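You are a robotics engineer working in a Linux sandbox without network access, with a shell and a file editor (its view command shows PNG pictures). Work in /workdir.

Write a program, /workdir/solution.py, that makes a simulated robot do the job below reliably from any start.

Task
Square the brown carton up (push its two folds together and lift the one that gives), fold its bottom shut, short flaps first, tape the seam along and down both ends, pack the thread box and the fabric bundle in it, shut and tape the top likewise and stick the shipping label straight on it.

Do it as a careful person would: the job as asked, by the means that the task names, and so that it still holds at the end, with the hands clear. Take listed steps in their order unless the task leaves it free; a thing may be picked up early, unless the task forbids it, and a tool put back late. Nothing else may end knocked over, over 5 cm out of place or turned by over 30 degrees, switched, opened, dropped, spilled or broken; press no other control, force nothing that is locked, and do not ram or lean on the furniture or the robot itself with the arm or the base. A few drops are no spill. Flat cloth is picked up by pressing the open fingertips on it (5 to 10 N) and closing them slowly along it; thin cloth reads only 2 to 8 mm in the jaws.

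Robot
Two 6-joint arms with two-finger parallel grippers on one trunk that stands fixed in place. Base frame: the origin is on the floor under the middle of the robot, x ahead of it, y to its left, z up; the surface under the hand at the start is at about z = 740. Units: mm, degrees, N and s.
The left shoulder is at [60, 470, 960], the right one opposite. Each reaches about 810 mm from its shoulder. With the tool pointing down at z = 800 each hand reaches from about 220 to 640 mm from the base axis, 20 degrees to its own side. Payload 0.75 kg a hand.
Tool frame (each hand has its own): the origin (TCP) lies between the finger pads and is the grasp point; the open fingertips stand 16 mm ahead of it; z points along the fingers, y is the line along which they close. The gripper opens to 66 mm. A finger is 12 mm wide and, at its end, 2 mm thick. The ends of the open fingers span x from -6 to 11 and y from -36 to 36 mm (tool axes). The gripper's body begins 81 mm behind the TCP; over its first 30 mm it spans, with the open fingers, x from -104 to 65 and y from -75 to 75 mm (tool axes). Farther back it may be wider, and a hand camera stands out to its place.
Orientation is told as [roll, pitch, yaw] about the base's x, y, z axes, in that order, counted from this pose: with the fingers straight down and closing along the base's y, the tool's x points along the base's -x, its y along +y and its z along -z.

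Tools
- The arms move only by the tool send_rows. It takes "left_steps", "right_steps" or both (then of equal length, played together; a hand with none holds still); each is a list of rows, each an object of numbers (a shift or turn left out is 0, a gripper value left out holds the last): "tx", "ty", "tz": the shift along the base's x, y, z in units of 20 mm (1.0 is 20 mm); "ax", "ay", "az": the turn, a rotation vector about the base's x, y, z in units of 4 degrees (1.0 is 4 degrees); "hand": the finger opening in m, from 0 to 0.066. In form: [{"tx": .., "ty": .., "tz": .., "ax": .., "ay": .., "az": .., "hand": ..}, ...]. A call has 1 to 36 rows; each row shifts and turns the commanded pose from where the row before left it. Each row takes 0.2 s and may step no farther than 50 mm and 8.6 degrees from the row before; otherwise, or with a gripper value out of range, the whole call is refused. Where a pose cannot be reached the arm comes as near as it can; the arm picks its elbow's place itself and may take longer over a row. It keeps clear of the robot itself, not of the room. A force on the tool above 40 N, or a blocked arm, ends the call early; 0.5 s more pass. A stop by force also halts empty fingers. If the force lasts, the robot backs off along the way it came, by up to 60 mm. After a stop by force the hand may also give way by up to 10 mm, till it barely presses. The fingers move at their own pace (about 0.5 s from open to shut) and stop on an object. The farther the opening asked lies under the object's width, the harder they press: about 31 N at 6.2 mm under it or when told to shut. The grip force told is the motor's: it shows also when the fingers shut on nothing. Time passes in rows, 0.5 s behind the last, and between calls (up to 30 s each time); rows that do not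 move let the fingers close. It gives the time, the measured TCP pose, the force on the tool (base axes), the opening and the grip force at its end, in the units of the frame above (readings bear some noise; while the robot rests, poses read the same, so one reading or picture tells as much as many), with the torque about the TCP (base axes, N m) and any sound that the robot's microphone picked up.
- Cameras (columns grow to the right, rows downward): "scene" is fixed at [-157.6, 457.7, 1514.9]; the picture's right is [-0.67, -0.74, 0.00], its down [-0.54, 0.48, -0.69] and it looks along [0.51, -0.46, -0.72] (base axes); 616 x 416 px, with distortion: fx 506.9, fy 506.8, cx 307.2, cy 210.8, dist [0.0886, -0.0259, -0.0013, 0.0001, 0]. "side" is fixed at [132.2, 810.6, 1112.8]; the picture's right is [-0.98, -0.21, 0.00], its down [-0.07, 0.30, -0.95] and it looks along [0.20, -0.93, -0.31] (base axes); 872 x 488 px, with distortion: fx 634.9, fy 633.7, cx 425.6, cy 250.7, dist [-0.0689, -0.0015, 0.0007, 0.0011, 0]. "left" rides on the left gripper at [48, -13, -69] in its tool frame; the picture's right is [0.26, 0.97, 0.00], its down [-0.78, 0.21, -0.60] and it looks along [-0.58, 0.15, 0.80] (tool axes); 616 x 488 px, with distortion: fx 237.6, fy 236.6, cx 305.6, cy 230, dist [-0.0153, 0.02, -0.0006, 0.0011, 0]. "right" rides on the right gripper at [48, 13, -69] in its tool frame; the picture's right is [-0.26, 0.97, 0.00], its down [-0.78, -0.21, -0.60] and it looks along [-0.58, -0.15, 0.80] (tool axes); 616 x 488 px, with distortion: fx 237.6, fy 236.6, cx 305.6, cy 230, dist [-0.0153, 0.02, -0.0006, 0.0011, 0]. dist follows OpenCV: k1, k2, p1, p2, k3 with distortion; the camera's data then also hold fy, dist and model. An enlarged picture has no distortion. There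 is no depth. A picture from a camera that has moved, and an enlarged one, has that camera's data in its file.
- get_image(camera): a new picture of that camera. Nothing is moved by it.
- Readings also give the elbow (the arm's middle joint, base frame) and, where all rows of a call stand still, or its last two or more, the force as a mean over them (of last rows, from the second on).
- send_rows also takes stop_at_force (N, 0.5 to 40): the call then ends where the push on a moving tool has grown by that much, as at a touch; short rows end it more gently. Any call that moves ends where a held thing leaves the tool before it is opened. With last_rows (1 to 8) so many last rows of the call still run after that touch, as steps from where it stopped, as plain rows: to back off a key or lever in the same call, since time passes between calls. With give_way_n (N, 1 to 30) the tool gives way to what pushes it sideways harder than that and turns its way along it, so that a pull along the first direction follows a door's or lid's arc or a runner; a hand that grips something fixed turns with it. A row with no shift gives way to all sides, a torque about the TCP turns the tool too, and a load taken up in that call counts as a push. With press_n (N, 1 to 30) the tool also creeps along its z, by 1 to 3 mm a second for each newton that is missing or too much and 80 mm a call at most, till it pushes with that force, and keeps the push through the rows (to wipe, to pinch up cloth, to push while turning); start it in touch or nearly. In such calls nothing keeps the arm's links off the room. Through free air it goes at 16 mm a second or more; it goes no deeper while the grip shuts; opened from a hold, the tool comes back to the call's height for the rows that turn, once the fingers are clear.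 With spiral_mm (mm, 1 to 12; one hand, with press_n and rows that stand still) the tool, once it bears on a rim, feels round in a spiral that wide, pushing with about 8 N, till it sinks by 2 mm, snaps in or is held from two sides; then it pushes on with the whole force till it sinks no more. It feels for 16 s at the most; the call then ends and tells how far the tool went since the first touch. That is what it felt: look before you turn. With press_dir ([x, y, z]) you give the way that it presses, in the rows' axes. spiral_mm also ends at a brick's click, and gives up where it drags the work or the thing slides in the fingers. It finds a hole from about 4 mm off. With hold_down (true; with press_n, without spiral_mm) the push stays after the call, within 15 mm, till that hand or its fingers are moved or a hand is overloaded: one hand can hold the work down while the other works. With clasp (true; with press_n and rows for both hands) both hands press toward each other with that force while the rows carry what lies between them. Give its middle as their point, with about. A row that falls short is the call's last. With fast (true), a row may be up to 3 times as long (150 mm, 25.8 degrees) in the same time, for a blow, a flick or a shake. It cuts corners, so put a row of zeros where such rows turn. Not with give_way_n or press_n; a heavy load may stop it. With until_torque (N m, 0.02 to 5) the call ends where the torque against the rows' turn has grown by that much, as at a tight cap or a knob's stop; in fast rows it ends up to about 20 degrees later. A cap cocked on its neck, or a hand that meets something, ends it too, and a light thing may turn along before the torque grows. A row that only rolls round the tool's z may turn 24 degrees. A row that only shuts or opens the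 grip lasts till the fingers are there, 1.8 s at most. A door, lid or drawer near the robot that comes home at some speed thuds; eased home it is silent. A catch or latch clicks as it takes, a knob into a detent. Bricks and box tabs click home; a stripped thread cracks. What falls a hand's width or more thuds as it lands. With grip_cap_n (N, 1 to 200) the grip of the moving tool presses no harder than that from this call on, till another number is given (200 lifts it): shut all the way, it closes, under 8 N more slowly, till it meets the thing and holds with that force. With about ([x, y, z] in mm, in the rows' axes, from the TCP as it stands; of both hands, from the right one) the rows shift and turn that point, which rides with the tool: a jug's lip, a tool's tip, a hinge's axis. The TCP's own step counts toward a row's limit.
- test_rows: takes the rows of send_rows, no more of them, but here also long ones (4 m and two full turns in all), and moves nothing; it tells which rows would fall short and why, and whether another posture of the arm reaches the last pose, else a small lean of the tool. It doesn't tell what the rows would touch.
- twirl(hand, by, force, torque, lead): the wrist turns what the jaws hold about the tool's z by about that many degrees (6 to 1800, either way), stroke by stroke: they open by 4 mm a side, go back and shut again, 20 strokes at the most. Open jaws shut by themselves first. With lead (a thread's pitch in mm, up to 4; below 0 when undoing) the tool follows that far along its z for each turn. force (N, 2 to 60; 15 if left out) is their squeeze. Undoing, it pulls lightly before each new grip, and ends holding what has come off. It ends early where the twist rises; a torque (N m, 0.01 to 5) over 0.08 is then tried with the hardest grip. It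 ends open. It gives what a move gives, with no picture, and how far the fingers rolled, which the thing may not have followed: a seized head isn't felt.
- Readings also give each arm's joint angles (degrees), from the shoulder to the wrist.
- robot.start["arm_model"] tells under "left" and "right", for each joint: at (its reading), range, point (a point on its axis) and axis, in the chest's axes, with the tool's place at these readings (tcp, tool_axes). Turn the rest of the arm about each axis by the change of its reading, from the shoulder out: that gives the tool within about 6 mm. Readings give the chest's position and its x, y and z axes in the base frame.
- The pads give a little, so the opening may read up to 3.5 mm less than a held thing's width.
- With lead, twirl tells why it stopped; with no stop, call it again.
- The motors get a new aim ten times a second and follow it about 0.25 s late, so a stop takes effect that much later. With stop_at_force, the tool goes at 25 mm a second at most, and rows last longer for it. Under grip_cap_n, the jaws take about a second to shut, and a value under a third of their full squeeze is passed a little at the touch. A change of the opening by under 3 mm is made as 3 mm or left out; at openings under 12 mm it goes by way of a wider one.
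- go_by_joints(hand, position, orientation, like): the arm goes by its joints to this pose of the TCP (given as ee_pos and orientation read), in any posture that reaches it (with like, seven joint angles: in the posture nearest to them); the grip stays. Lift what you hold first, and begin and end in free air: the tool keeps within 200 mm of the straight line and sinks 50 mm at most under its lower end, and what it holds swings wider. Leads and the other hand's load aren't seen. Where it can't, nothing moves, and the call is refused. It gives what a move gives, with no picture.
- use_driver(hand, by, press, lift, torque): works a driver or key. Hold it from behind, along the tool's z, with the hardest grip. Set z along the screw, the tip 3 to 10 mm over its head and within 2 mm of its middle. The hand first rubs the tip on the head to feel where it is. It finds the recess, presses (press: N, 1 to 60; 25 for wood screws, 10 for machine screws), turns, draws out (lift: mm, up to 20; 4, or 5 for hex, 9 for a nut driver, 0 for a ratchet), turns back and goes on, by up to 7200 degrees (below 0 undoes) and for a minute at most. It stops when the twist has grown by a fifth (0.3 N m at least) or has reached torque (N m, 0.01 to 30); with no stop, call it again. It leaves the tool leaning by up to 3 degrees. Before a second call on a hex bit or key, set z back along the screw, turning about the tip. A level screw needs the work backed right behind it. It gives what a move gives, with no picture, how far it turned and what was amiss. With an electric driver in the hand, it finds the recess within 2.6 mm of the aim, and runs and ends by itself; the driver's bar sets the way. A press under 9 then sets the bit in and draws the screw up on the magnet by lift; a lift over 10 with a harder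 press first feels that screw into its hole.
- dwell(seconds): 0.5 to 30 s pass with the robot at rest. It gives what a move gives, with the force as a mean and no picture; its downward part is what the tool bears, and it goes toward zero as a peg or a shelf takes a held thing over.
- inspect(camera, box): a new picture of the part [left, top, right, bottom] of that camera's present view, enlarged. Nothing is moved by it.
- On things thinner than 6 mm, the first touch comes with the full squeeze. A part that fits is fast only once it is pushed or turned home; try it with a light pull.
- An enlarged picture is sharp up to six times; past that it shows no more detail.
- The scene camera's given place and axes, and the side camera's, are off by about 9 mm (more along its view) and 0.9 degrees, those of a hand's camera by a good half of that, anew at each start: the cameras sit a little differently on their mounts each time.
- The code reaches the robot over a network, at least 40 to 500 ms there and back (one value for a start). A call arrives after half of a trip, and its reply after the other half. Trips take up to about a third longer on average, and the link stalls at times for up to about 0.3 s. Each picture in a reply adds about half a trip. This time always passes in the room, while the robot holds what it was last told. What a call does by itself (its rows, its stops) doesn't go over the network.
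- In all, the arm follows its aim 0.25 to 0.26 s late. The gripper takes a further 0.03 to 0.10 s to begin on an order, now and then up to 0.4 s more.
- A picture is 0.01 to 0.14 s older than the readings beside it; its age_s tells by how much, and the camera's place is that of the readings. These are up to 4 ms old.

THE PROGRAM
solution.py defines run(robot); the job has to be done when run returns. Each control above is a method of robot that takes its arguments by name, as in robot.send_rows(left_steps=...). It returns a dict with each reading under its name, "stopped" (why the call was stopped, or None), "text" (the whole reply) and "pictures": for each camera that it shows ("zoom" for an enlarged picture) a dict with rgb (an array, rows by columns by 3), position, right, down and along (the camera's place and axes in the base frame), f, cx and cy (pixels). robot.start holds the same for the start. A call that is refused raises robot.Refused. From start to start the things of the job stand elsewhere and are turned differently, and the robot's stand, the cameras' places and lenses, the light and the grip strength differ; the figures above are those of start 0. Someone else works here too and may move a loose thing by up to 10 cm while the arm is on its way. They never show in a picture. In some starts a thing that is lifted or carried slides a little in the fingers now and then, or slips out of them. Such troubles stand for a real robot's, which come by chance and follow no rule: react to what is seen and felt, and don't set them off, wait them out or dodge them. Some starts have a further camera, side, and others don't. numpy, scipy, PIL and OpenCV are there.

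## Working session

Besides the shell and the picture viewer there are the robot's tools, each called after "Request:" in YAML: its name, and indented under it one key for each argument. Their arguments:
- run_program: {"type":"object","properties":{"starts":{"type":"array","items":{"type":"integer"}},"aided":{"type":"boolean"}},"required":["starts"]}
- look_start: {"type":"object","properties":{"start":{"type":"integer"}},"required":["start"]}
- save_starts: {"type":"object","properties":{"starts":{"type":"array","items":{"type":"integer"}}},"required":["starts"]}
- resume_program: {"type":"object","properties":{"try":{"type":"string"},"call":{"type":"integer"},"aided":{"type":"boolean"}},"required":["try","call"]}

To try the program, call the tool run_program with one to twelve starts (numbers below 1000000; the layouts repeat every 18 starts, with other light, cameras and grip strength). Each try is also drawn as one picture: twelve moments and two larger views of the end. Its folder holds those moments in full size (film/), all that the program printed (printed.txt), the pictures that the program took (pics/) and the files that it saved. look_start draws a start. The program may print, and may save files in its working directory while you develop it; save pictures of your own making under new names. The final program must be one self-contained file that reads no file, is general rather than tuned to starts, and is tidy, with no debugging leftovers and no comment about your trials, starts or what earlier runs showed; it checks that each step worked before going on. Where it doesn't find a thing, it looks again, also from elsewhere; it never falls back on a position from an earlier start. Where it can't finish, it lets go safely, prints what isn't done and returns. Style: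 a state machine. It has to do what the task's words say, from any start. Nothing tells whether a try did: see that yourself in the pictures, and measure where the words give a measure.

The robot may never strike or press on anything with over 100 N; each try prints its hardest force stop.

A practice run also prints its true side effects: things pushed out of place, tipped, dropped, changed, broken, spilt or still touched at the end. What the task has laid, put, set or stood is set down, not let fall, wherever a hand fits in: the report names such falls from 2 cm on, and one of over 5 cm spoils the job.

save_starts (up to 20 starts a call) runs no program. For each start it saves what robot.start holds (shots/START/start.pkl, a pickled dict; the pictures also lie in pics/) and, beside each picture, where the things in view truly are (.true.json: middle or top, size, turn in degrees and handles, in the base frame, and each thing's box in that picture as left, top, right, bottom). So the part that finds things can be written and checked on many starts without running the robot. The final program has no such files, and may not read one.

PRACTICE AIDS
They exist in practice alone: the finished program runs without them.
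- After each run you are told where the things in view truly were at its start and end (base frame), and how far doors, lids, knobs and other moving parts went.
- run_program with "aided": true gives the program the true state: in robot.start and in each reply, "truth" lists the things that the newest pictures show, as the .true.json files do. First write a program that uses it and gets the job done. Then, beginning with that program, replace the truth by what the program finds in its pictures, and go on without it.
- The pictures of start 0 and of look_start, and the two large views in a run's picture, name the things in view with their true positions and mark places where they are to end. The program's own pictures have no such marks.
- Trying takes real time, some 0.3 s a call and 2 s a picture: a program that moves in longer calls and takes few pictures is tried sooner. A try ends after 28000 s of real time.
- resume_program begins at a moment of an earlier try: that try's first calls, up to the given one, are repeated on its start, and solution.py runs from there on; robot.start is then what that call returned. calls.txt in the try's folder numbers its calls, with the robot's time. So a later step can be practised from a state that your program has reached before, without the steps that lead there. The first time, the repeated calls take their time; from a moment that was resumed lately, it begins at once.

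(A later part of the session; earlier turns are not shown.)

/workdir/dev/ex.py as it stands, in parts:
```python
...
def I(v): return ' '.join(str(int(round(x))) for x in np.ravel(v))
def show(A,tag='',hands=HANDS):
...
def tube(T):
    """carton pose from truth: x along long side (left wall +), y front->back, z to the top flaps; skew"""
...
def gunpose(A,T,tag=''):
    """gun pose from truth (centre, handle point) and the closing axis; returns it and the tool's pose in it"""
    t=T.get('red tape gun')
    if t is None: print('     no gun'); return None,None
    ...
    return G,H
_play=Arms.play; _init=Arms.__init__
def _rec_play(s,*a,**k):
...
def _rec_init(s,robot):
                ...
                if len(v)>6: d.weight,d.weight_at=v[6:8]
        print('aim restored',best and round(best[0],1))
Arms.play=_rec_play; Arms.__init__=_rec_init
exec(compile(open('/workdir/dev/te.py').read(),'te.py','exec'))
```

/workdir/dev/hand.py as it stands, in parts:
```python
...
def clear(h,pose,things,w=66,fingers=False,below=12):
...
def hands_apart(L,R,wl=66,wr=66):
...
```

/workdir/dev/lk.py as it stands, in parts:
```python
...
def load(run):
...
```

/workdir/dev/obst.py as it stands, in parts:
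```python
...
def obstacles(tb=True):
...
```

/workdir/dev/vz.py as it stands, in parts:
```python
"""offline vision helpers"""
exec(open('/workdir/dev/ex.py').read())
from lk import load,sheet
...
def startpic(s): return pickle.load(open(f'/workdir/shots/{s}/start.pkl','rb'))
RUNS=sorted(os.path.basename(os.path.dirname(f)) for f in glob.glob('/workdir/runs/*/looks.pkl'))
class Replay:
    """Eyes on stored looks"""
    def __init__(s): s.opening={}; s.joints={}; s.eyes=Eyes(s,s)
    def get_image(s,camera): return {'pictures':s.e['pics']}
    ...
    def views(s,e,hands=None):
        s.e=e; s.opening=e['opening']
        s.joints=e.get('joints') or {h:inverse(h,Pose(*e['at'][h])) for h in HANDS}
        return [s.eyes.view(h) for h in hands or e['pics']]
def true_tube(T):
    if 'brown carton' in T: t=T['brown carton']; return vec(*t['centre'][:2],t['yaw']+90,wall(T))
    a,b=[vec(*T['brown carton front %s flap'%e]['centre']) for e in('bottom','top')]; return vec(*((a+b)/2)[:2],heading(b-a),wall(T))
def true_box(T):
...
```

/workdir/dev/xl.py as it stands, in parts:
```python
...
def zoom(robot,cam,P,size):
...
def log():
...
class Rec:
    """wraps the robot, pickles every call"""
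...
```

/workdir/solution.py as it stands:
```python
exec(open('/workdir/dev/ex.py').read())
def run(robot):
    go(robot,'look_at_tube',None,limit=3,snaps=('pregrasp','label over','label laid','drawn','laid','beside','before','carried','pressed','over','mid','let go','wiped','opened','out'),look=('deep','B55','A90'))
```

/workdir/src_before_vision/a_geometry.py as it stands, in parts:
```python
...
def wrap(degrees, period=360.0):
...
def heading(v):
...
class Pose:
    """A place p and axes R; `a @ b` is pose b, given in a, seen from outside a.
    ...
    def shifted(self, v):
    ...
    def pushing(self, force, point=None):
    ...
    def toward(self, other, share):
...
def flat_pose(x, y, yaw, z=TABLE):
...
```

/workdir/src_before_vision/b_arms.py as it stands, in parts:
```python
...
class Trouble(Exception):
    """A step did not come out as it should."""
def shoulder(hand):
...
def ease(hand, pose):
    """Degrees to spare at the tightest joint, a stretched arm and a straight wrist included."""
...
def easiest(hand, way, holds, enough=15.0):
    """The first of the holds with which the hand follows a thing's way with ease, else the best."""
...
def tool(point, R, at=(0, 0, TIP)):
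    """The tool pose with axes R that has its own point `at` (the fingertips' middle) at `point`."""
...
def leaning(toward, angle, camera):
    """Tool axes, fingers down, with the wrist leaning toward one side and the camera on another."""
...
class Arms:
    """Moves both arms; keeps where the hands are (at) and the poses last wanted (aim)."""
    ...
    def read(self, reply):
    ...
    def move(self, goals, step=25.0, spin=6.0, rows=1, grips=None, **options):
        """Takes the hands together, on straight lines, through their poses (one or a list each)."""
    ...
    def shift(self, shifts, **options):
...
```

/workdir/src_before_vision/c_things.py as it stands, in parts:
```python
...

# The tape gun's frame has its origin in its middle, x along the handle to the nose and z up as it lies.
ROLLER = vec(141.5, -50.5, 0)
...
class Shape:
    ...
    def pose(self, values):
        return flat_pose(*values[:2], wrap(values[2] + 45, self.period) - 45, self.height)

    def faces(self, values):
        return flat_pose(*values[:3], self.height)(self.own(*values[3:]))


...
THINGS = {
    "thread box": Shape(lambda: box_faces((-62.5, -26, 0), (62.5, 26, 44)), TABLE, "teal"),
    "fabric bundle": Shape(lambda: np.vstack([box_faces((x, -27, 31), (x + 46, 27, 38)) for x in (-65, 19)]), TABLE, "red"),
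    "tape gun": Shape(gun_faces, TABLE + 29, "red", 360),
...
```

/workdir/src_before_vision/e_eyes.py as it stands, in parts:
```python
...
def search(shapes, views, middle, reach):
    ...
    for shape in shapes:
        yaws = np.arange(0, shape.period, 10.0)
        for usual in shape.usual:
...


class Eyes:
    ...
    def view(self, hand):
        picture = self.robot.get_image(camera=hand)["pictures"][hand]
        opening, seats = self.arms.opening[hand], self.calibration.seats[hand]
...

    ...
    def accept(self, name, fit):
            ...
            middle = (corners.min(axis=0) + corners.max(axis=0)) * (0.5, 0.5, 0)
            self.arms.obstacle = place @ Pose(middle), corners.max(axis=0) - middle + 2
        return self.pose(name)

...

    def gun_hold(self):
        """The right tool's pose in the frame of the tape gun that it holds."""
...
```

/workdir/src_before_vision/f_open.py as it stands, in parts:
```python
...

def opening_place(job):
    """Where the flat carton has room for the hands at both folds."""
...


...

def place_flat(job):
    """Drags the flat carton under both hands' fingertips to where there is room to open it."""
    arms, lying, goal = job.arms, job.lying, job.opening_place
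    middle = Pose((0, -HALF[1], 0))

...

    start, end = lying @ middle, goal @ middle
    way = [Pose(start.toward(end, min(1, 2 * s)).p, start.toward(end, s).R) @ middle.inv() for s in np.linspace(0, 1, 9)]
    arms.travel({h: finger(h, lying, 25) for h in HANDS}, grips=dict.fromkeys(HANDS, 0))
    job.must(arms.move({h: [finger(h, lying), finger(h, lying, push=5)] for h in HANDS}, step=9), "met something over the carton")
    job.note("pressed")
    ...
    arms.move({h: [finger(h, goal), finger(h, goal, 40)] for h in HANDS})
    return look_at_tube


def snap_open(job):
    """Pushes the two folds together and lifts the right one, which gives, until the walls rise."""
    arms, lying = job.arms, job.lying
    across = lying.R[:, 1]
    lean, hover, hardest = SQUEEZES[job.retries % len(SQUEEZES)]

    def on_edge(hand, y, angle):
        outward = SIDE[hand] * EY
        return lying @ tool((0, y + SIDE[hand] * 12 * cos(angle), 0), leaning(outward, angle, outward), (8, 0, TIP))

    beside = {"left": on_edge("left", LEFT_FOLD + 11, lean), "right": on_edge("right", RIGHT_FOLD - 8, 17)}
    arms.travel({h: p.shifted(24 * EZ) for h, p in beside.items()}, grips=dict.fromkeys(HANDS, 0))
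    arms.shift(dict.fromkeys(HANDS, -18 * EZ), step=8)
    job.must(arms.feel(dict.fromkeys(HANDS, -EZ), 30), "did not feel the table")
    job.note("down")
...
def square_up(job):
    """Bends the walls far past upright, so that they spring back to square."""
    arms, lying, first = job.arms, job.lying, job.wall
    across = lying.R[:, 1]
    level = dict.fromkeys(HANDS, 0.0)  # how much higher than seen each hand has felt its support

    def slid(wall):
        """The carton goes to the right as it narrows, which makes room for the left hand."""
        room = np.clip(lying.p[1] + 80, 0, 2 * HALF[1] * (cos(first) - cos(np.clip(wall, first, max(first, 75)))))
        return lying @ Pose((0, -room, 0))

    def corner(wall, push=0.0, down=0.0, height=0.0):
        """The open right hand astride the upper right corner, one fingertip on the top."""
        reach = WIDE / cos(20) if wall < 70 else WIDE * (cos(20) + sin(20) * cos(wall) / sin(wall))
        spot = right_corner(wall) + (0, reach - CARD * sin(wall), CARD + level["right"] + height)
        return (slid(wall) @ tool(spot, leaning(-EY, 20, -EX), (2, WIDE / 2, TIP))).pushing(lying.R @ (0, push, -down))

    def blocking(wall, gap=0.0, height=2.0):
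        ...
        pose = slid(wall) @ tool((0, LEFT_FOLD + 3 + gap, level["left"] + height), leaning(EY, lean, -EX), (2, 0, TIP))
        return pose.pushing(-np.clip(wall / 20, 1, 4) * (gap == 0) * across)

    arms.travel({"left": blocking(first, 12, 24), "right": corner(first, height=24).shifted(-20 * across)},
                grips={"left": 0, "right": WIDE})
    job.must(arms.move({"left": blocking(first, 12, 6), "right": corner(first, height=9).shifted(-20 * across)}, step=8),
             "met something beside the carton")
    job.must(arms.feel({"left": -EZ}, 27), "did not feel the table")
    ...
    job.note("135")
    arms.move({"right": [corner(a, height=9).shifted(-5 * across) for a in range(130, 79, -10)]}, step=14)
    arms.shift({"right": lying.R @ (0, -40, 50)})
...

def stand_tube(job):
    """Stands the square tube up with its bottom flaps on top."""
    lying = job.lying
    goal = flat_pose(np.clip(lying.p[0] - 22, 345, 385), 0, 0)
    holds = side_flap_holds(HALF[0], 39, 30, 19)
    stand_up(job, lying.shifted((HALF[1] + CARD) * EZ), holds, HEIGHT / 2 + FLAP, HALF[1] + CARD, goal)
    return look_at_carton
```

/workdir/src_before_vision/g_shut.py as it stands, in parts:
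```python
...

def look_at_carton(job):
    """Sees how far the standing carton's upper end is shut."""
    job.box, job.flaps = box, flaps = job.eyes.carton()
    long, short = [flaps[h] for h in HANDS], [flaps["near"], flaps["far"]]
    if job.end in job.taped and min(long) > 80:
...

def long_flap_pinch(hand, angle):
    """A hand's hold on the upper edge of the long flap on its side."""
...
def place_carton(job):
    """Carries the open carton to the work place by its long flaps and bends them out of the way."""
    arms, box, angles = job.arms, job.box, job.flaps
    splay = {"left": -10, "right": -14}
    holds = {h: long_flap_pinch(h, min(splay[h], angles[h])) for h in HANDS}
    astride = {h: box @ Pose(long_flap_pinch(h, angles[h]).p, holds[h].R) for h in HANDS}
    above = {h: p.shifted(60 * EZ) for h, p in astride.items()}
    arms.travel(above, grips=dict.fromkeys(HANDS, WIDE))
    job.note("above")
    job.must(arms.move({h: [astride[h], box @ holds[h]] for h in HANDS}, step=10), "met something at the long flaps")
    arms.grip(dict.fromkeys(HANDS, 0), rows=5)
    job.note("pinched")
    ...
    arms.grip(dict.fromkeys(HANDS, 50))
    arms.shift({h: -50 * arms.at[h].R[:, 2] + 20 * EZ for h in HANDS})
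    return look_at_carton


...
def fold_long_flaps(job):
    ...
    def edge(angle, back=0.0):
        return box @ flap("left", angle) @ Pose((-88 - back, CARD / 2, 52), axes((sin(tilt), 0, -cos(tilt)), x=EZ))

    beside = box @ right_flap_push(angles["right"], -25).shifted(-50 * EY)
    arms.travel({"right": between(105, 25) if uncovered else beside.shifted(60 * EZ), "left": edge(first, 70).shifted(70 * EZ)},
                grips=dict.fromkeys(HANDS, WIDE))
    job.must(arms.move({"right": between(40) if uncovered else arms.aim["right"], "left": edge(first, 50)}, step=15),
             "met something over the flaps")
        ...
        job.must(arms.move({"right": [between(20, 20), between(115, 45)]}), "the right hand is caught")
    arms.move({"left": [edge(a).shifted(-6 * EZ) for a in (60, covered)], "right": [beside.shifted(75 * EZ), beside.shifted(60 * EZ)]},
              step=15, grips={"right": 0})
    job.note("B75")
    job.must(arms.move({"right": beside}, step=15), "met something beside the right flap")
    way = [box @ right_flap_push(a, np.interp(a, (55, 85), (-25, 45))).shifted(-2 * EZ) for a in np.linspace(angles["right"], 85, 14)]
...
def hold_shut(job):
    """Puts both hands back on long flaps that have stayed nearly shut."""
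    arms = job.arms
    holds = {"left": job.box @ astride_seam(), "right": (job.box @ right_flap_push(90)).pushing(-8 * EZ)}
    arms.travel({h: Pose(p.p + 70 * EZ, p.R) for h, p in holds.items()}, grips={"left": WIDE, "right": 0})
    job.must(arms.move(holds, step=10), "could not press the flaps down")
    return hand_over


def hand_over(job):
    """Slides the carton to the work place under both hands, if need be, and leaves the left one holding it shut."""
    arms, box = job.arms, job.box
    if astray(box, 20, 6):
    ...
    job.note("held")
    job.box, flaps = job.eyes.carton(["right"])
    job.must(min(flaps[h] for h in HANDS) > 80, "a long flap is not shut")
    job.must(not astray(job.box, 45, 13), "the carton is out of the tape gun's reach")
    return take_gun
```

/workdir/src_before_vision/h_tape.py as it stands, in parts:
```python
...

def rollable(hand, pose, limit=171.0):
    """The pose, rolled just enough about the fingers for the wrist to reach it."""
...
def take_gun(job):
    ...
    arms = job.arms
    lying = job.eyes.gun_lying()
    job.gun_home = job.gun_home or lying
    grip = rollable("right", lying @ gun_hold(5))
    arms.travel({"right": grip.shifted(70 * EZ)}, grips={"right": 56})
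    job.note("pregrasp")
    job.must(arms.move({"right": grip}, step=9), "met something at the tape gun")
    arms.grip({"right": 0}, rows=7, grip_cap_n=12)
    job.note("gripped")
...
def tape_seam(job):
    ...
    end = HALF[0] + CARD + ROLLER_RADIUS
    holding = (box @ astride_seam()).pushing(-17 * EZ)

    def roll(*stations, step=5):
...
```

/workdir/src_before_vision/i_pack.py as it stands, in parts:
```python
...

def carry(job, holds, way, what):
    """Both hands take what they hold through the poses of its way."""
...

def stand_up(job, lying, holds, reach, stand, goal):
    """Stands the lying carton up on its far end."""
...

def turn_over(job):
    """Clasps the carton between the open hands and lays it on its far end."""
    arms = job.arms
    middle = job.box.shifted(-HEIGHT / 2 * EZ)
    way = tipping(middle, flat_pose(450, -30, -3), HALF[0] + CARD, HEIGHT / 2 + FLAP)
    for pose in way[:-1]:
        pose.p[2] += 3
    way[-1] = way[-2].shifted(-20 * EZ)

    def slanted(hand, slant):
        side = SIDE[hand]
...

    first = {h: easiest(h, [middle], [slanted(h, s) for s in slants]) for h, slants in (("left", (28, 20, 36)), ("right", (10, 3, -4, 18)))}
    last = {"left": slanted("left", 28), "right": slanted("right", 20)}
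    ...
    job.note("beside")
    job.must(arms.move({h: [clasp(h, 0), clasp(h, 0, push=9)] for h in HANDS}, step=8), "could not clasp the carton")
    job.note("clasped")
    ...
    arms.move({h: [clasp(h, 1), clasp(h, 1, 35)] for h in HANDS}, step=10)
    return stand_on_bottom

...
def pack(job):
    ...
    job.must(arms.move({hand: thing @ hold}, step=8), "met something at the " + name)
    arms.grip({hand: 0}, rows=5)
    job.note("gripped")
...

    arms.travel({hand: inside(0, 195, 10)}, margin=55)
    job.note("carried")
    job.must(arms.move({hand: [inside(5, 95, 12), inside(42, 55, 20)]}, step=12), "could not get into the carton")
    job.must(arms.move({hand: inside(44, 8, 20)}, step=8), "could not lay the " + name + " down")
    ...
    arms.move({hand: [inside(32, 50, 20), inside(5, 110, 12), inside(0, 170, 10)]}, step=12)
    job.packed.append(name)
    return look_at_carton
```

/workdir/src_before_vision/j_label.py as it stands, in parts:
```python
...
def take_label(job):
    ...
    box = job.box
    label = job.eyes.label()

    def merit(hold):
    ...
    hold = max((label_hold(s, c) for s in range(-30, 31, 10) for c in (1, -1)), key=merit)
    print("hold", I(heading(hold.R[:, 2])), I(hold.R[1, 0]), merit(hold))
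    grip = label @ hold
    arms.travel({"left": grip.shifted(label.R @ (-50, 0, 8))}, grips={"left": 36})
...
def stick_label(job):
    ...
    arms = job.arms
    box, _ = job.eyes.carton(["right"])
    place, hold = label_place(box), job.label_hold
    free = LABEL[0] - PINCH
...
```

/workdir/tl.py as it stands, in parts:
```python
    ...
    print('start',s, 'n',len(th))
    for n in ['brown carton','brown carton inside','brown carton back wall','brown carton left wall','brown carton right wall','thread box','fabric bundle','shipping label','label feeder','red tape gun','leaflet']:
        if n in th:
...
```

```bash
cd /workdir; python3 - <<'E'
def edit(path,*pairs):
    s=open(path).read()
    for a,b in pairs:
        assert s.count(a)==1,(path,a,s.count(a))
        s=s.replace(a,b)
    open(path,'w').write(s)
def between(path,a,b,new):
    s=open(path).read(); i=s.index(a); j=s.index(b,i) if b else len(s); open(path,'w').write(s[:i]+new+s[j:])
edit('src/c_things.py',("wrap(values[2] + 45, self.period) - 45, self.height)","values[2], self.height)"),("flat_pose(*values[:2], values[2], self.height)","flat_pose(*values[:3], self.height)"),
 ("return flat_pose(*values[:3], self.height)(self.own(*values[3:]))","return self.pose(values)(self.own(*values[3:]))"))
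edit('src/e_eyes.py',("np.arange(0, shape.period, 10.0)","np.arange(0, shape.period, 10.0) - 130"))
F='src/f_open.py'
between(F,'def opening_place','def place_flat','''def next_when_lying(job):
    """The state that follows for a carton that lies on a long wall."""
    if job.wall > 8:
        return stand_tube if job.wall > 83 else square_up
    if not job.opening_place:  # the left hand needs room between the carton and the label's feeder
        job.opening_place = flat_pose(np.clip(job.eyes.thing("label", "left", closely=False).p[0] - 112, 372, 430), 22, 0)
    return snap_open if max(job.box.gap(job.opening_place) / vec(17, 7)) < 1 else place_flat


''')
edit(F,("    arms, lying, goal = job.arms, job.lying, job.opening_place\n","    arms, goal = job.arms, job.opening_place\n"),
("""    start, end = lying @ middle, goal @ middle
""","""    lying = job.approach("carton", lambda: {h: finger(h, job.box, 30) for h in HANDS}, dict.fromkeys(HANDS, 0))
    start, end = lying @ middle, goal @ middle
"""),
("    arms.travel({h: finger(h, lying, 25) for h in HANDS}, grips=dict.fromkeys(HANDS, 0))\n",""),
("""    arms, lying = job.arms, job.lying
    across = lying.R[:, 1]
    lean, hover""","""    arms = job.arms
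    lean, hover"""),
("""    def on_edge(hand, y, angle):
        outward = SIDE[hand] * EY
        return lying @ tool((0, y + SIDE[hand] * 12 * cos(angle), 0), leaning(outward, angle, outward), (8, 0, TIP))

    beside = {"left": on_edge("left", LEFT_FOLD + 11, lean), "right": on_edge("right", RIGHT_FOLD - 8, 17)}
    arms.travel({h: p.shifted(24 * EZ) for h, p in beside.items()}, grips=dict.fromkeys(HANDS, 0))
    arms.shift(dict.fromkeys(HANDS, -18 * EZ), step=8)
""","""    def beside(hand, y, angle):
        outward = SIDE[hand] * EY
        return job.box @ tool((0, y + SIDE[hand] * 12 * cos(angle), 26), leaning(outward, angle, outward), (8, 0, TIP))

    lying = job.approach("carton", lambda: {"left": beside("left", LEFT_FOLD + 10, lean), "right": beside("right", RIGHT_FOLD - 8, 17)},
                         dict.fromkeys(HANDS, 0))
    across = lying.R[:, 1]
    arms.shift(dict.fromkeys(HANDS, -20 * EZ), step=8)
"""),
("""    arms, lying, first = job.arms, job.lying, job.wall
    across = lying.R[:, 1]
    level""","""    arms = job.arms
    level"""),
("""        room = np.clip(lying.p[1] + 80, 0, 2 * HALF[1] * (cos(first) - cos(np.clip(wall, first, max(first, 75)))))
        return lying @ Pose((0, -room, 0))""","""        room = np.clip(job.box.p[1] + 80, 0, 2 * HALF[1] * (cos(job.wall) - cos(np.clip(wall, job.wall, max(job.wall, 75)))))
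        return job.box @ Pose((0, -room, 0))"""),
("""    def corner(wall, push=0.0, down=0.0, height=0.0):""","""    def corner(wall, push=0.0, down=0.0, height=0.0, gap=0.0):"""),
("(0, reach - CARD * sin(wall), CARD","(0, reach - CARD * sin(wall) - gap, CARD"),
(".pushing(lying.R @ (0, push, -down))",".pushing(job.box.R @ (0, push, -down))"),
("(gap == 0) * across)","(gap == 0) * job.box.R[:, 1])"),
("""    arms.travel({"left": blocking(first, 12, 24), "right": corner(first, height=24).shifted(-20 * across)},
                grips={"left": 0, "right": WIDE})
    job.must(arms.move({"left": blocking(first, 12, 6), "right": corner(first, height=9).shifted(-20 * across)}, step=8),
""","""    lying = job.approach("carton", lambda: {"left": blocking(job.wall, 14, 30), "right": corner(job.wall, height=26, gap=20)},
                         {"left": 0})
    first = job.wall
    job.must(arms.move({"left": blocking(first, 12, 6), "right": corner(first, height=9, gap=20)}, step=8),
"""),
("corner(a, height=9).shifted(-5 * across)","corner(a, height=9, gap=5)"))
between(F,'def stand_tube',None,'''def stand_tube(job):
    """Stands the square tube up with its bottom flaps on top."""
    goal = flat_pose(np.clip(job.box.p[0] - 22, 345, 385), 0, 0)
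    job.stances = ("lying", "bottom")
    stand_up(job, side_flap_holds(HALF[0], 39, 30, 19), HEIGHT / 2 + FLAP, HALF[1] + CARD, goal)
    return look_at_carton
''')
s=open(F).read().replace('return look_at_tube','return look_at_carton'); open(F,'w').write(s)

G='src/g_shut.py'
between(G,'def look_at_carton','def long_flap_pinch','''def next_when_standing(job):
    """The state that follows for a standing carton, by how far its upper end is shut."""
    long, short = [job.flaps[h] for h in HANDS], [job.flaps["near"], job.flaps["far"]]
    if job.end in job.taped and min(long) > 74:
        return turn_over if job.end == "bottom" else take_label
    job.taped.discard(job.end)
    if min(long) > 38:
        return hold_shut
    if max(long) > 22:
        return fold_long_flaps
    if job.end not in job.splayed or max(long) > -4 or astray(job.box, 40, 13):
        return place_carton
    if job.end == "top" and still_to_pack(job):
        return pack
    return fold_long_flaps if min(short) > 62 else fold_short_flaps


''')
edit(G,("""    arms, box, angles = job.arms, job.box, job.flaps
    splay = {"left": -10, "right": -14}
    holds = {h: long_flap_pinch(h, min(splay[h], angles[h])) for h in HANDS}
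    astride = {h: box @ Pose(long_flap_pinch(h, angles[h]).p, holds[h].R) for h in HANDS}
    above = {h: p.shifted(60 * EZ) for h, p in astride.items()}
    arms.travel(above, grips=dict.fromkeys(HANDS, WIDE))
    job.note("above")
    job.must(arms.move({h: [astride[h], box @ holds[h]] for h in HANDS}, step=10), "met something at the long flaps")
""","""    arms = job.arms
    splay = {"left": -10, "right": -14}
    holds = {h: long_flap_pinch(h, min(splay[h], job.flaps[h])) for h in HANDS}

    def astride(hand):
        return job.box @ Pose(long_flap_pinch(hand, job.flaps[hand]).p, holds[hand].R)

    box = job.approach("carton", lambda: {h: astride(h).shifted(65 * EZ) for h in HANDS})
    job.must(arms.move({h: [astride(h), box @ holds[h]] for h in HANDS}, step=10), "met something at the long flaps")
"""),
("""    arms.shift({h: -50 * arms.at[h].R[:, 2] + 20 * EZ for h in HANDS})
""","""    arms.shift({h: -50 * arms.at[h].R[:, 2] + 20 * EZ for h in HANDS})
    job.splayed.add(job.end)
"""),
("""    arms, box, angles = job.arms, job.box, job.flaps
    first = {"left": angles["near"] - 25, "right": angles["far"] - 25}
    deepest = 138 if job.end == "bottom" else 124
    outside = {h: box @ short_flap_push(h, first[h]) for h in HANDS}
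    arms.travel({h: p.shifted(box.R @ (0, 40 * SIDE[h], 50)) for h, p in outside.items()}, grips=dict.fromkeys(HANDS, 0))
    job.note("above")
    job.must(arms.move(outside, step=14), "met something beside the short flaps")
""","""    arms = job.arms
    first = {"left": job.flaps["near"] - 25, "right": job.flaps["far"] - 25}
    deepest = 138 if job.end == "bottom" else 124
    outside = {h: short_flap_push(h, first[h]) for h in HANDS}
    box = job.approach("carton", lambda: {h: job.box @ outside[h].shifted((0, 40 * SIDE[h], 55)) for h in HANDS}, dict.fromkeys(HANDS, 0))
    job.must(arms.move({h: box @ outside[h] for h in HANDS}, step=14), "met something beside the short flaps")
"""),
("""    arms, box, angles = job.arms, job.box, job.flaps
    tilt, covered = (80, 75) if job.end == "bottom" else (61, 63)
    first, uncovered = angles["left"], angles["left"] < 18

    def between(height, aside=0.0):
        return box @ tool""","""    arms = job.arms
    tilt, covered = (80, 75) if job.end == "bottom" else (61, 63)
    uncovered = job.flaps["left"] < 22

    def between(height, aside=0.0):
        return job.box @ tool"""),
("""        return box @ flap("left", angle) @ Pose((-88""","""        return job.box @ flap("left", angle) @ Pose((-88"""),
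("""    beside = box @ right_flap_push(angles["right"], -25).shifted(-50 * EY)
    arms.travel({"right": between(105, 25) if uncovered else beside.shifted(60 * EZ), "left": edge(first, 70).shifted(70 * EZ)},
                grips=dict.fromkeys(HANDS, WIDE))
""","""    def outside(height):
        return job.box @ right_flap_push(job.flaps["right"], -25).shifted((0, -50, height))

    box = job.approach("carton", lambda: {"right": between(105, 25) if uncovered else outside(60),
                                          "left": edge(job.flaps["left"], 70).shifted(70 * EZ)})
    first, angles = job.flaps["left"], job.flaps
"""),
('[beside.shifted(75 * EZ), beside.shifted(60 * EZ)]','[outside(75), outside(60)]'),('{"right": beside}','{"right": outside(0)}'),
("""    holds = {"left": job.box @ astride_seam(), "right": (job.box @ right_flap_push(90)).pushing(-8 * EZ)}
    arms.travel({h: Pose(p.p + 70 * EZ, p.R) for h, p in holds.items()}, grips={"left": WIDE, "right": 0})
    job.must(arms.move(holds, step=10), "could not press the flaps down")
""","""    holds = {"left": astride_seam(), "right": right_flap_push(90)}
    box = job.approach("carton", lambda: {h: (job.box @ holds[h]).shifted(75 * EZ) for h in HANDS}, {"right": 0})
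    job.must(arms.move({"left": box @ holds["left"], "right": (box @ holds["right"]).pushing(-8 * EZ)}, step=10),
             "could not press the flaps down")
"""),
("""    job.box, flaps = job.eyes.carton(["right"])
    job.must(min(flaps[h] for h in HANDS) > 80, "a long flap is not shut")
""","""    job.eyes.carton(job.stances, ["right"])
    job.must(job.flaps["right"] > 75, "the right flap is not shut")
"""))

H='src/h_tape.py'
edit(H,("""    lying = job.eyes.gun_lying()
    job.gun_home = job.gun_home or lying
    grip = rollable("right", lying @ gun_hold(5))
    arms.travel({"right": grip.shifted(70 * EZ)}, grips={"right": 56})
    job.note("pregrasp")
    job.must(arms.move({"right": grip}, step=9), "met something at the tape gun")
""","""
    def grip(height):
        return {"right": rollable("right", job.eyes.pose("tape gun") @ gun_hold(5)).shifted(height * EZ)}

    job.eyes.thing("tape gun", "right")
    lying = job.approach("tape gun", lambda: grip(65), {"right": 56})
    job.gun_home = job.gun_home or lying
    job.must(arms.move(grip(0), step=9), "met something at the tape gun")
"""),("limit=171.0","limit=168.0"),
("    holding = (box @ astride_seam()).pushing(-17 * EZ)\n","    holding = arms.aim[\"left\"]\n"))

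P='src/i_pack.py'
between(P,'def stand_up','    arms.grip(dict.fromkeys(HANDS, 0), rows=5)','''def stand_up(job, holds, reach, stand, goal):
    """Stands the lying carton up on its far end."""
    arms = job.arms

    def middle():
        return flat_pose(*job.box.p[:2], job.box.yaw, TABLE + stand)

    def astride(hand, back=0.0):
        return middle() @ holds[hand].shifted(-SIDE[hand] * 9 * EY) @ Pose(-back * EZ)

    job.approach("carton", lambda: {h: astride(h, 55) for h in HANDS})
    lying = middle()
    job.must(arms.move({h: [astride(h), lying @ holds[h]] for h in HANDS}, step=10), "met something at the flaps")
''')
between(P,'def turn_over','    def slanted','''def turn_over(job):
    """Clasps the carton between the open hands and lays it on its far end."""
    arms = job.arms

    def middle():
        return job.box.shifted(-HEIGHT / 2 * EZ)

''')
between(P,'    first = {h: easiest','    job.must(arms.move({h: [clasp(h, 0), clasp','''    first = {h: easiest(h, [middle()], [slanted(h, s) for s in slants]) for h, slants in (("left", (28, 20, 36)), ("right", (10, 3, -4, 18)))}
    last = {"left": slanted("left", 28), "right": slanted("right", 20)}

    def clasp(hand, share, gap=0.0, push=0.0):
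        pose = way[round(share * (len(way) - 1))] if share else middle()
        outward = SIDE[hand] * pose.R[:, 1]
        return (pose @ first[hand].toward(last[hand], share)).shifted(gap * outward).pushing(-push * outward)

    job.approach("carton", lambda: {h: clasp(h, 0, 35) for h in HANDS}, dict.fromkeys(HANDS, 56))
    job.stances = ("bottom", "tipped")
    way = [pose.shifted(3 * EZ) for pose in tipping(middle(), flat_pose(450, -30, -3), HALF[0] + CARD, HEIGHT / 2 + FLAP)]
    way[-1] = way[-2].shifted(-20 * EZ)
''')
between(P,'    return stand_on_bottom','    arms.grip({hand: 0}, rows=5)','''    return look_at_carton


def stand_on_bottom(job):
    """Takes the tipped carton by its long flaps and stands it on its taped bottom."""
    job.stances = ("tipped", "top")
    stand_up(job, side_flap_holds(HALF[1], 12, 20, 17), HEIGHT / 2 + CARD, HALF[0] + CARD, flat_pose(402, -30, -4))
    return look_at_carton


GOODS = {"thread box": ("left", vec(125, 52, 44)), "fabric bundle": ("right", vec(130, 54, 38))}


def still_to_pack(job):
    """The goods that are not in the carton: what was laid in it counts once it has been seen there."""
    job.packed |= {name for name in job.laid if job.eyes.shows_inside(name)}
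    return [name for name in GOODS if name not in job.packed]


def pack(job):
    """Lays the next of the goods into the carton, lengthwise against the wall across from the hand."""
    arms, box = job.arms, job.box
    name = still_to_pack(job)[0]
    hand, size = GOODS[name]
    side = SIDE[hand]
    hold = tool((0, 0, size[2] - 21), leaning(-EX, 12, -EX))

    def grip(height):
        return {hand: (facing_away(job.eyes.pose(name), hand) @ hold).shifted(height * EZ)}

    job.eyes.thing(name, hand)
    job.approach(name, lambda: grip(70))
    job.must(arms.move(grip(0), step=8), "met something at the " + name)
''')
edit(P,("""    arms.travel({hand: inside(0, 195, 10)}, margin=55)
""","""    arms.travel({hand: inside(0, 195, 10)}, margin=55)
    job.laid.add(name)
"""),("    job.packed.append(name)\n",""),
("def carry(job","""def facing_away(thing, hand):
    \"\"\"The frame of a thing that looks the same from both ends, with its x away from a hand's shoulder.\"\"\"
    return thing @ Pose(R=rz(180 * (thing.R[:, 0] @ (thing.p - shoulder(hand)) < 0)))


def carry(job"""))
L='src/j_label.py'
edit(L,("""    label = job.eyes.label()
""","""    label = facing_away(job.eyes.thing("label", "left"), "left")
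"""),("""    print("hold", I(heading(hold.R[:, 2])), I(hold.R[1, 0]), merit(hold))
""",""),("""    box, _ = job.eyes.carton(["right"])
    place, hold = label_place(box), job.label_hold""","""    job.eyes.carton(job.stances, ["right"])
    place, hold = label_place(job.box), job.label_hold"""),("    job.eyes.carton()\n","    job.eyes.carton(job.stances)\n"))
edit('src/e_eyes.py',("    def gun_hold(self):",'''    def shows_inside(self, name):
        """Whether a thing's colour is seen through the mouth of the carton as it was last found."""
        fit, pixels = self.seen["carton"], 0
        mouth = self.pose("carton")(box_faces((*-HALF, 0), (*HALF, 0))[4:])
        for view, camera in zip(fit.views, fit.cameras):
            pixels += np.sum(view.paint(camera.inv()(mouth)) * (view.colours[THINGS[name].colour] > 0.6))
        return pixels > 60

    def gun_hold(self):'''))
E
cat > src/z_run.py <<'E'
# ---------------------------------------------------------------- the state machine

def look_at_carton(job):
    """Sees how far the job has got."""
    stance = job.eyes.carton(job.stances)
    job.stances = (stance,)
    if stance == "lying":
        return next_when_lying(job)
    if stance == "tipped":
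        return stand_on_bottom
    job.end = stance
    return next_when_standing(job)


def let_go(job, hands=HANDS):
    """Opens the fingers, draws the hands back along them and lifts them clear."""
    arms = job.arms
    for hand in hands:
        arms.carry(hand, 0)
    arms.move({h: Pose(arms.at[h].p, arms.at[h].R) for h in hands}, rows=4,
              grips={h: min(arms.opening[h] + 30, WIDE) for h in hands}, grip_cap_n=200)
    for _ in range(2):
        if arms.shift({h: -45 * arms.at[h].R[:, 2] + 30 * EZ for h in hands}, step=12):
            break
    arms.settle(hands)


def start_over(job):
    let_go(job)
    return look_at_carton


def take_gun_anew(job):
    let_go(job, ["right"])
    return take_gun


AFTER_TROUBLE = {take_gun: take_gun_anew}  # the state that follows a trouble in a state, if not start_over


class Job:
    """What the states share."""

    def __init__(self, robot):
        self.robot, self.arms = robot, Arms(robot)
        self.eyes = Eyes(robot, self.arms)
        self.stances, self.end, self.retries = ("lying",), "bottom", 0
        self.splayed, self.taped, self.laid, self.packed = set(), set(), set(), set()
        self.opening_place = self.gun_home = self.gun_hold = self.label_hold = self.lost = None

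    @property
    def box(self):
        return self.eyes.pose("carton")

    @property
    def wall(self):
        return max(self.eyes.seen["carton"].values[3], 0)

    @property
    def flaps(self):
        return dict(zip(FLAPS, self.eyes.seen["carton"].values[4:]))

    @staticmethod
    def must(worked, otherwise):
        if not worked:
            raise Trouble(otherwise)

    def approach(self, name, places, grips=None):
        """Takes the open hands to their places() near a thing, and looks at it again from there. Gives its pose.

        A thing that can't be seen from there is looked for anew, and trusted if that finds it where it was.
        """
        for _ in range(3):
            before, hands = self.eyes.pose(name), list(places())
            self.arms.travel(places(), dict.fromkeys(hands, WIDE))
            if not self.eyes.again(name, hands):
                lost, self.lost = self.lost, before
                self.must(lost and lost.gap(before)[0] < 12, "the %s is no longer where it was" % name)
            if max(before.gap(self.eyes.pose(name)) / vec(18, 6)) < 1:
                self.must(self.arms.move(places(), rows=3, grips=grips), "met something near the " + name)
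                self.arms.settle(hands)
                self.note("approached")
                return self.eyes.pose(name)
        raise Trouble("the %s does not keep still" % name)


def run(robot):
    job, state, visits, troubles = Job(robot), look_at_carton, Counter(), 0
    while state:
        job.retries = visits[state, job.end]
        visits[state, job.end] += 1
        if troubles > 14 or job.retries >= (40 if state in (look_at_carton, start_over) else 7):
            print("Giving up at", state.__name__)
            return
        job.note(state)
        try:
            state = state(job)
        except Trouble as trouble:
            print("%s: %s" % (state.__name__, trouble))
            job.note("trouble")
            state, troubles = AFTER_TROUBLE.get(state, start_over), troubles + 1
E
python3 - <<'E'
s=open('/workdir/dev/ex.py').read()
s=s[:s.index('_play=Arms.play')]+"exec(compile(open('/workdir/dev/te.py').read(),'te.py','exec'))\n"
open('/workdir/dev/ex.py','w').write(s)
E
cat > dev/te.py <<'E'
"""dev wrappers: logging eyes/job, state snapshots for resuming"""
import traceback,json
def parse(T):
    B=tube(T); end='top' if B.R[2,2]>0 else 'bottom'; yaw=wrap(B.yaw+45,180)-45
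    H=Pose(B.p+(0,0,50.5),rz(yaw)); ang={}
    for n,t in T.items():
        if n.endswith(end+' flap'):
            q=H.inv()(t['pivot']); ang[('left' if q[1]>0 else 'right') if abs(q[1])>40 else ('far' if q[0]>0 else 'near')]=t['now']
    return H,ang,end,np.degrees(np.arccos(abs(B.R[2,2])))
def true_tube(T):
    if 'brown carton' in T: t=T['brown carton']; return vec(*t['centre'][:2],t['yaw']+90,wall(T))
    a,b=[vec(*T['brown carton front %s flap'%e]['centre']) for e in('bottom','top')]; return vec(*((a+b)/2)[:2],heading(b-a),wall(T))
def true_box(T):
    H,ang,end,tilt=parse(T); return vec(*H.p[:2],H.yaw,wall(T),*[ang.get(k,999) for k in FLAPS]),end,tilt
TNAMES={'thread box':'thread box','label':'shipping label','fabric bundle':'fabric bundle','tape gun':'red tape gun'}
def truthline(T,name,stance):
    try:
        if name!='carton': t=T[TNAMES[name]]; return I(t['centre'][:2])+' '+I(t['yaw']+90*(name=='label'))
        if stance=='lying': return I(true_tube(T))
        if stance=='tipped': B=tube(T); return I(B.p)+' z '+I(100*B.R[:,2])
        v,end,tilt=true_box(T); return I(v).replace('999','?')+(f' tilt {tilt:.0f} z {parse(T)[0].p[2]:.0f}' if tilt>1.5 else '')
    except Exception: return ''
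_Eyes,_Job=Eyes,Job
class Stop(Exception): pass
class Tap:
    def __init__(s,robot): s.r=robot; s.pics={}; s.T={}
    def get_image(s,camera):
        o=s.r.get_image(camera=camera); s.pics[camera]=o['pictures'][camera]
        for t in o.get('truth',[]): s.T[t['name']]=t
        return o
class Eyes(_Eyes):
    state=''; n=0
    def __init__(s,robot,arms): _Eyes.__init__(s,Tap(robot),arms)
    def save(s,tag):
        t=s.robot; T=t.T
        if t.pics:
            with open('looks.pkl','ab') as f: pickle.dump(dict(tag=tag,state=s.state,n=t.r._n,pics=t.pics,at={h:(p.p,p.R) for h,p in s.arms.reading.items()},joints=dict(s.arms.joints),opening=dict(s.arms.opening),truth=T,cal=(s.calibration.errors,s.calibration.root,{h:list(v) for h,v in s.calibration.seats.items()}),seen={k:(skey(f.shape),f.values) for k,f in s.seen.items()}),f)
            s.n+=1
        t.pics={}; t.T={}; return T
    def views_from(s,*a):
        if s.save('missed'): print('   (no find)')
        return _Eyes.views_from(s,*a)
    def accept(s,name,fit):
        n=s.n; T=s.save(name); r=_Eyes.accept(s,name,fit); k=skey(fit.shape)
        print(f'   L{n} {k[:6]} {I(fit.values)} f{fit.found:.2f}/{fit.sought:.0f} | T',truthline(T,name,k)); return r
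    def again(s,name,hands):
        r=_Eyes.again(s,name,hands)
        if not r: print(f'   L{s.n} NOT SEEN AGAIN',truthline(s.save('lost'),name,skey(s.seen[name].shape)))
        return r
    def gun_hold(s):
        try: H=_Eyes.gun_hold(s)
        finally: n=s.n; T=s.save('gun_hold')
        t=T.get('red tape gun'); G=s.arms.at['right']@H.inv()
        print(f'   L{n} gun alpha',I(heading((-H.R[2,2],H.R[0,2]))),'tcp',I(H.p),'centre',I(G.p),'| T',t and t['centre']); return H
    def snap(s,tag,hands=HANDS):
        for h in hands: s.robot.get_image(h)
        print(f'   L{s.n} snap',tag); return s.save(tag)
def skey(shape): return next(k for k,v in {**STANCES,**THINGS}.items() if v is shape)
def _plain(o):
    if isinstance(o,Pose): return ('POSE',o.p,o.R,o.push)
    if isinstance(o,dict): return {k:_plain(v) for k,v in o.items()}
    if isinstance(o,tuple): return tuple(_plain(v) for v in o)
    return o
def _posed(o):
    if isinstance(o,tuple) and len(o)==4 and isinstance(o[0],str) and o[0]=='POSE': return Pose(*o[1:])
    if isinstance(o,dict): return {k:_posed(v) for k,v in o.items()}
    if isinstance(o,tuple): return tuple(_posed(v) for v in o)
    return o
OPT={}
class Job(_Job):
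    def __init__(s,robot):
        _Job.__init__(s,robot); s.first=None
        if robot.start['t']>1: s.restore(robot)
    def snapshot(s,state):
        a,e=s.arms,s.eyes
        d=dict(t=a.reply['t'],n=s.robot._n,state=state.__name__,pos={h:a.reading[h].p for h in HANDS},job={k:v for k,v in s.__dict__.items() if k not in('robot','arms','eyes','first')},aim=a.aim,obstacle=a.obstacle,
               drives={h:d.__dict__ for h,d in a.drives.items()},cal=e.calibration.__dict__,seen={k:(skey(f.shape),f.values) for k,f in e.seen.items()})
        with open('states.pkl','ab') as f: pickle.dump(_plain(d),f)
    def restore(s,robot):
        f=open(f"/workdir/runs/{OPT['resume'][0]}/states.pkl",'rb'); L=[]
        while True:
            try: L.append(pickle.load(f))
            except EOFError: break
        d=_posed([x for x in L if x['n']==OPT['resume'][1]][-1]); a,e=s.arms,s.eyes
        s.__dict__.update(d['job']); a.obstacle=d['obstacle']; e.calibration.__dict__.update(d['cal'])
        for h in HANDS: a.drives[h].__dict__.update(d['drives'][h])
        a.read(robot.start); a.aim=d['aim']; s.first=globals()[OPT.get('first',d['state'])]
        for k,(key,v) in d['seen'].items(): e.seen[k]=type('F',(),dict(shape={**STANCES,**THINGS}[key],values=v,views=[],cameras=[]))()
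        print('restored',d['state'],'off',[I(a.reading[h].p-d['pos'][h]) for h in HANDS])
    def note(s,tag):
        if callable(tag):
            s.eyes.state=tag.__name__; s.snapshot(tag)
            print('==',tag.__name__,'#',s.robot._n,'t',I(s.arms.reply['t']))
            if (tag.__name__,s.end) in OPT.get('until',()) or s.retries>=OPT.get('limit',9) and tag not in(look_at_carton,start_over) or s.arms.reply['t']>OPT.get('seconds',1e9): raise Stop()
            return
        show(s.arms,'  '+tag)
        if tag in OPT.get('snaps',()) or tag=='trouble':
            T=s.eyes.snap(tag)
            if T and 'carton' in s.eyes.seen: print('      T',truthline(T,'carton',skey(s.eyes.seen['carton'].shape)))
        if tag in OPT.get('shots',()) or tag=='trouble': zoom(s.robot,'scene',(410,-40,860),430)
_run=run
def go(robot,**kw):
    log(); robot=Rec(robot); OPT.update(kw)
    try:
        if 'resume' in kw:
            src=open('/workdir/src/z_run.py').read(); src=src[src.index('def run('):].replace('def run(','def run2(').replace('    while state:','    state = job.first\n    while state:')
            exec(src,globals()); run2(robot)
        else: _run(robot)
        print('RETURNED')
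    except Stop: print('STOPPED')
    except Exception: print(traceback.format_exc()[-900:])
E
python3 - <<'E'
s=open('/workdir/dev/vz.py').read()
s=s[:s.index('def true_tube')].replace("s.eyes=Eyes(s,s)","s.eyes=_Eyes(s,s)").replace("s.e=e; s.opening","s.e=e\n        if 'cal' in e: c=s.eyes.calibration; c.errors,c.root,c.seats=e['cal']\n        s.opening")
open('/workdir/dev/vz.py','w').write(s)
E
cat > dev/dry.py <<'E'
"""dry run: perfect robot, nominal eyes; prints ease / clearances per state"""
exec(open('/workdir/dev/obst.py').read())
class DryRobot:
    class Refused(Exception): pass
    def __init__(s): s.start=pickle.load(open('/workdir/shots/0/start.pkl','rb')); s._n=0
    def dwell(s,seconds): pass
class Always(list):
    def __contains__(s,x): return x=='rip' or (x=='snap' and s.cut)
    cut=False
class DryArms(Arms):
    def play(s,paths,grips=None,**o):
        n=max(map(len,paths.values()))
        for h,g in (grips or {}).items(): s.opening[h]=max(g,s.held)
        for i in range(n):
            for h,p in paths.items(): s.aim[h]=s.at[h]=p[min(i,len(p)-1)]
            s.trace.append((dict(s.aim),dict(s.opening),set(paths),s.tag))
        s.time+=0.2*n+0.9; return True
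    def feel(s,*a,**k): s.time+=5; return True
class FakeFit:
    found=1; change=np.zeros(40); covariance=np.eye(40); views=cameras=[]
    def __init__(s,key,values): s.shape={**STANCES,**THINGS}[key]; s.values=vec(*values)
    def in_sight(s): return 1
WORLD={}
def search(shapes,views,middle,reach):
    k=skey(shapes[0]); return WORLD['carton' if k in STANCES else k]
class DryEyes(_Eyes):
    def view(s,h): pass
    def again(s,name,hands): return s.pose(name)
    def gun_hold(s): return gun_hold(51,(-60,-18,4))
    def shows_inside(s,n): return True
class DryJob(_Job):
    def __init__(s,**kw):
        _Job.__init__(s,DryRobot()); s.eyes=DryEyes(s.robot,s.arms); s.arms.__class__=DryArms; a=s.arms; a.trace=[]; a.time=0; a.tag=''; a.held=0; a.sounds=Always(); s.__dict__.update(kw)
    def must(s,*a): pass
    def note(s,t): s.arms.tag=t
    def put(s,key,*values):
        WORLD['carton' if key in STANCES else key]=FakeFit(key,values)
        if key in STANCES: s.stances=(key,)
def dry(job,state,skip=(),below=15,things=None,quiet=False):
    a=job.arms; a.trace=[]; a.time=0; a.tag='^'; nxt=state(job); O={k:v for k,v in (things or obstacles()).items() if not any(k.startswith(x) for x in skip)}
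    E={}; C={}; D=(999,'')
    for aims,op,moved,tag in a.trace[::2]:
        for h in moved:
            e=ease(h,aims[h]); E[h[0]]=min(E.get(h[0],(99,'')),(int(e),tag))
            if not quiet and (aims[h](HAND_OUTLINE)[:,2].min()<860 or aims[h].p[0]>520):
                for k,v in clear(h,aims[h],O,op[h],False,below).items(): C[h[0]+k]=min(C.get(h[0]+k,(99,'')),(v,tag))
        if not quiet: D=min(D,(hands_apart(aims['left'],aims['right'],op['left'],op['right']),tag))
    print(state.__name__,'->',nxt and nxt.__name__,'t',int(a.time),'ease',E,*(() if quiet else ('apart',D,C)))
    return nxt
E
cat > /tmp/t4.py <<'E'
exec(open('/workdir/dev/dry.py').read())
j=DryJob(); Q=len(sys.argv)>1
j.put('tape gun',452,-366,9); j.put('thread box',401,275,-87); j.put('fabric bundle',568,-511,-1); j.put('label',611,275,0)
def step(key,*v,skip='',n=1):
    j.put(key,*v); s=dry(j,look_at_carton,quiet=True)
    for _ in range(n): s=dry(j,s,skip=skip,quiet=Q)
step('lying',445,40,-20,2); step('lying',430,22,0,2); step('lying',430,12,0,22); step('lying',430,-60,0,88)
step('bottom',385,0,-90,88,0,0,-5,-5)
for end,x,y in(('bottom',396,-50),('top',418,-42)):
    if end=='top': step('tipped',452,-28,-3,0,0,0,0); step('top',402,-30,-4,90,0,0,0,0); step(end,x,y,-23,88,-22,-32,-5,-5,skip='TF');step(end,x,y,-23,88,-22,-32,-5,-5,skip='TF')
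    step(end,x,y,-23,88,-22,-32,-5,-5); step(end,x,y,-23,88,-22,-32,76,76); j.put(end,x,y,-23,90,90,90,90,90)
    dry(j,hand_over,quiet=Q); dry(j,take_gun,skip='G',quiet=Q); dry(j,tape_seam,quiet=Q); dry(j,return_gun,skip='G',quiet=Q)
    step(end,x,y,-23,90,90,90,90,90,skip='F',n=1+(end=='top'))
E
python3 /tmp/t4.py q | grep -v "^look_at_carton"; python3 /tmp/t4.py q | grep "^look_at_carton" | cut -c15- | head -30
```

```text
place_flat -> look_at_carton t 12 ease {'r': (18, 'approached'), 'l': (23, 'pressed')}
snap_open -> look_at_carton t 33 ease {'r': (28, 'in'), 'l': (28, '35')}
square_up -> look_at_carton t 38 ease {'r': (34, 'approached'), 'l': (22, '86')}
stand_tube -> look_at_carton t 20 ease {'r': (17, 'approached'), 'l': (18, 'pinched')}
place_carton -> look_at_carton t 25 ease {'r': (15, 'approached'), 'l': (11, 'bent')}
fold_short_flaps -> look_at_carton t 19 ease {'r': (29, 'approached'), 'l': (23, 'approached')}
fold_long_flaps -> hand_over t 44 ease {'r': (41, 'B75'), 'l': (32, 'A90')}
hand_over -> take_gun t 6 ease {'l': (35, '^'), 'r': (41, 'held')}
take_gun -> tape_seam t 21 ease {'r': (6, '^')}
tape_seam -> return_gun t 69 ease {'r': (13, '^'), 'l': (29, 'edge')}
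return_gun -> look_at_carton t 19 ease {'r': (5, '^')}
turn_over -> look_at_carton t 19 ease {'r': (26, 'approached'), 'l': (27, '^')}
stand_on_bottom -> look_at_carton t 20 ease {'r': (21, 'approached'), 'l': (21, 'pinched')}
place_carton -> look_at_carton t 20 ease {'r': (16, 'bent'), 'l': (5, 'bent')}
pack -> look_at_carton t 29 ease {'l': (4, 'gripped')}
pack -> look_at_carton t 31 ease {'r': (23, 'gripped')}
fold_short_flaps -> look_at_carton t 16 ease {'r': (20, 'approached'), 'l': (21, 'deep')}
fold_long_flaps -> hand_over t 44 ease {'r': (28, 'B75'), 'l': (23, 'A90')}
hand_over -> take_gun t 6 ease {'l': (28, '^'), 'r': (39, '^')}
take_gun -> tape_seam t 21 ease {'r': (6, '^')}
tape_seam -> return_gun t 69 ease {'r': (13, '^'), 'l': (20, 'edge')}
return_gun -> look_at_carton t 19 ease {'r': (5, '^')}
take_label -> stick_label t 18 ease {'l': (30, '^')}
stick_label -> None t 43 ease {'r': (23, 'out'), 'l': (30, 'label over')}
 -> place_flat t 5 ease {'r': (36, '^'), 'l': (24, '^')}
 -> snap_open t 4 ease {'r': (30, '^'), 'l': (32, '^')}
 -> square_up t 4 ease {'r': (41, '^'), 'l': (39, '^')}
 -> stand_tube t 2 ease {'r': (41, '^'), 'l': (40, '^')}
 -> place_carton t 3 ease {'r': (12, '^'), 'l': (12, '^')}
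 -> fold_short_flaps t 3 ease {'r': (41, '^'), 'l': (29, '^')}
 -> fold_long_flaps t 5 ease {'r': (41, '^'), 'l': (13, '^')}
 -> turn_over t 5 ease {'r': (6, '^'), 'l': (35, '^')}
 -> stand_on_bottom t 7 ease {'r': (41, '^'), 'l': (38, '^')}
 -> place_carton t 3 ease {'r': (37, '^'), 'l': (27, '^')}
 -> pack t 3 ease {'r': (34, '^'), 'l': (17, '^')}
 -> pack t 2 ease {'r': (41, '^'), 'l': (20, '^')}
 -> fold_short_flaps t 3 ease {'r': (38, '^'), 'l': (40, '^')}
 -> fold_long_flaps t 5 ease {'r': (41, '^'), 'l': (36, '^')}
 -> take_label t 5 ease {'r': (16, '^'), 'l': (29, '^')}
```

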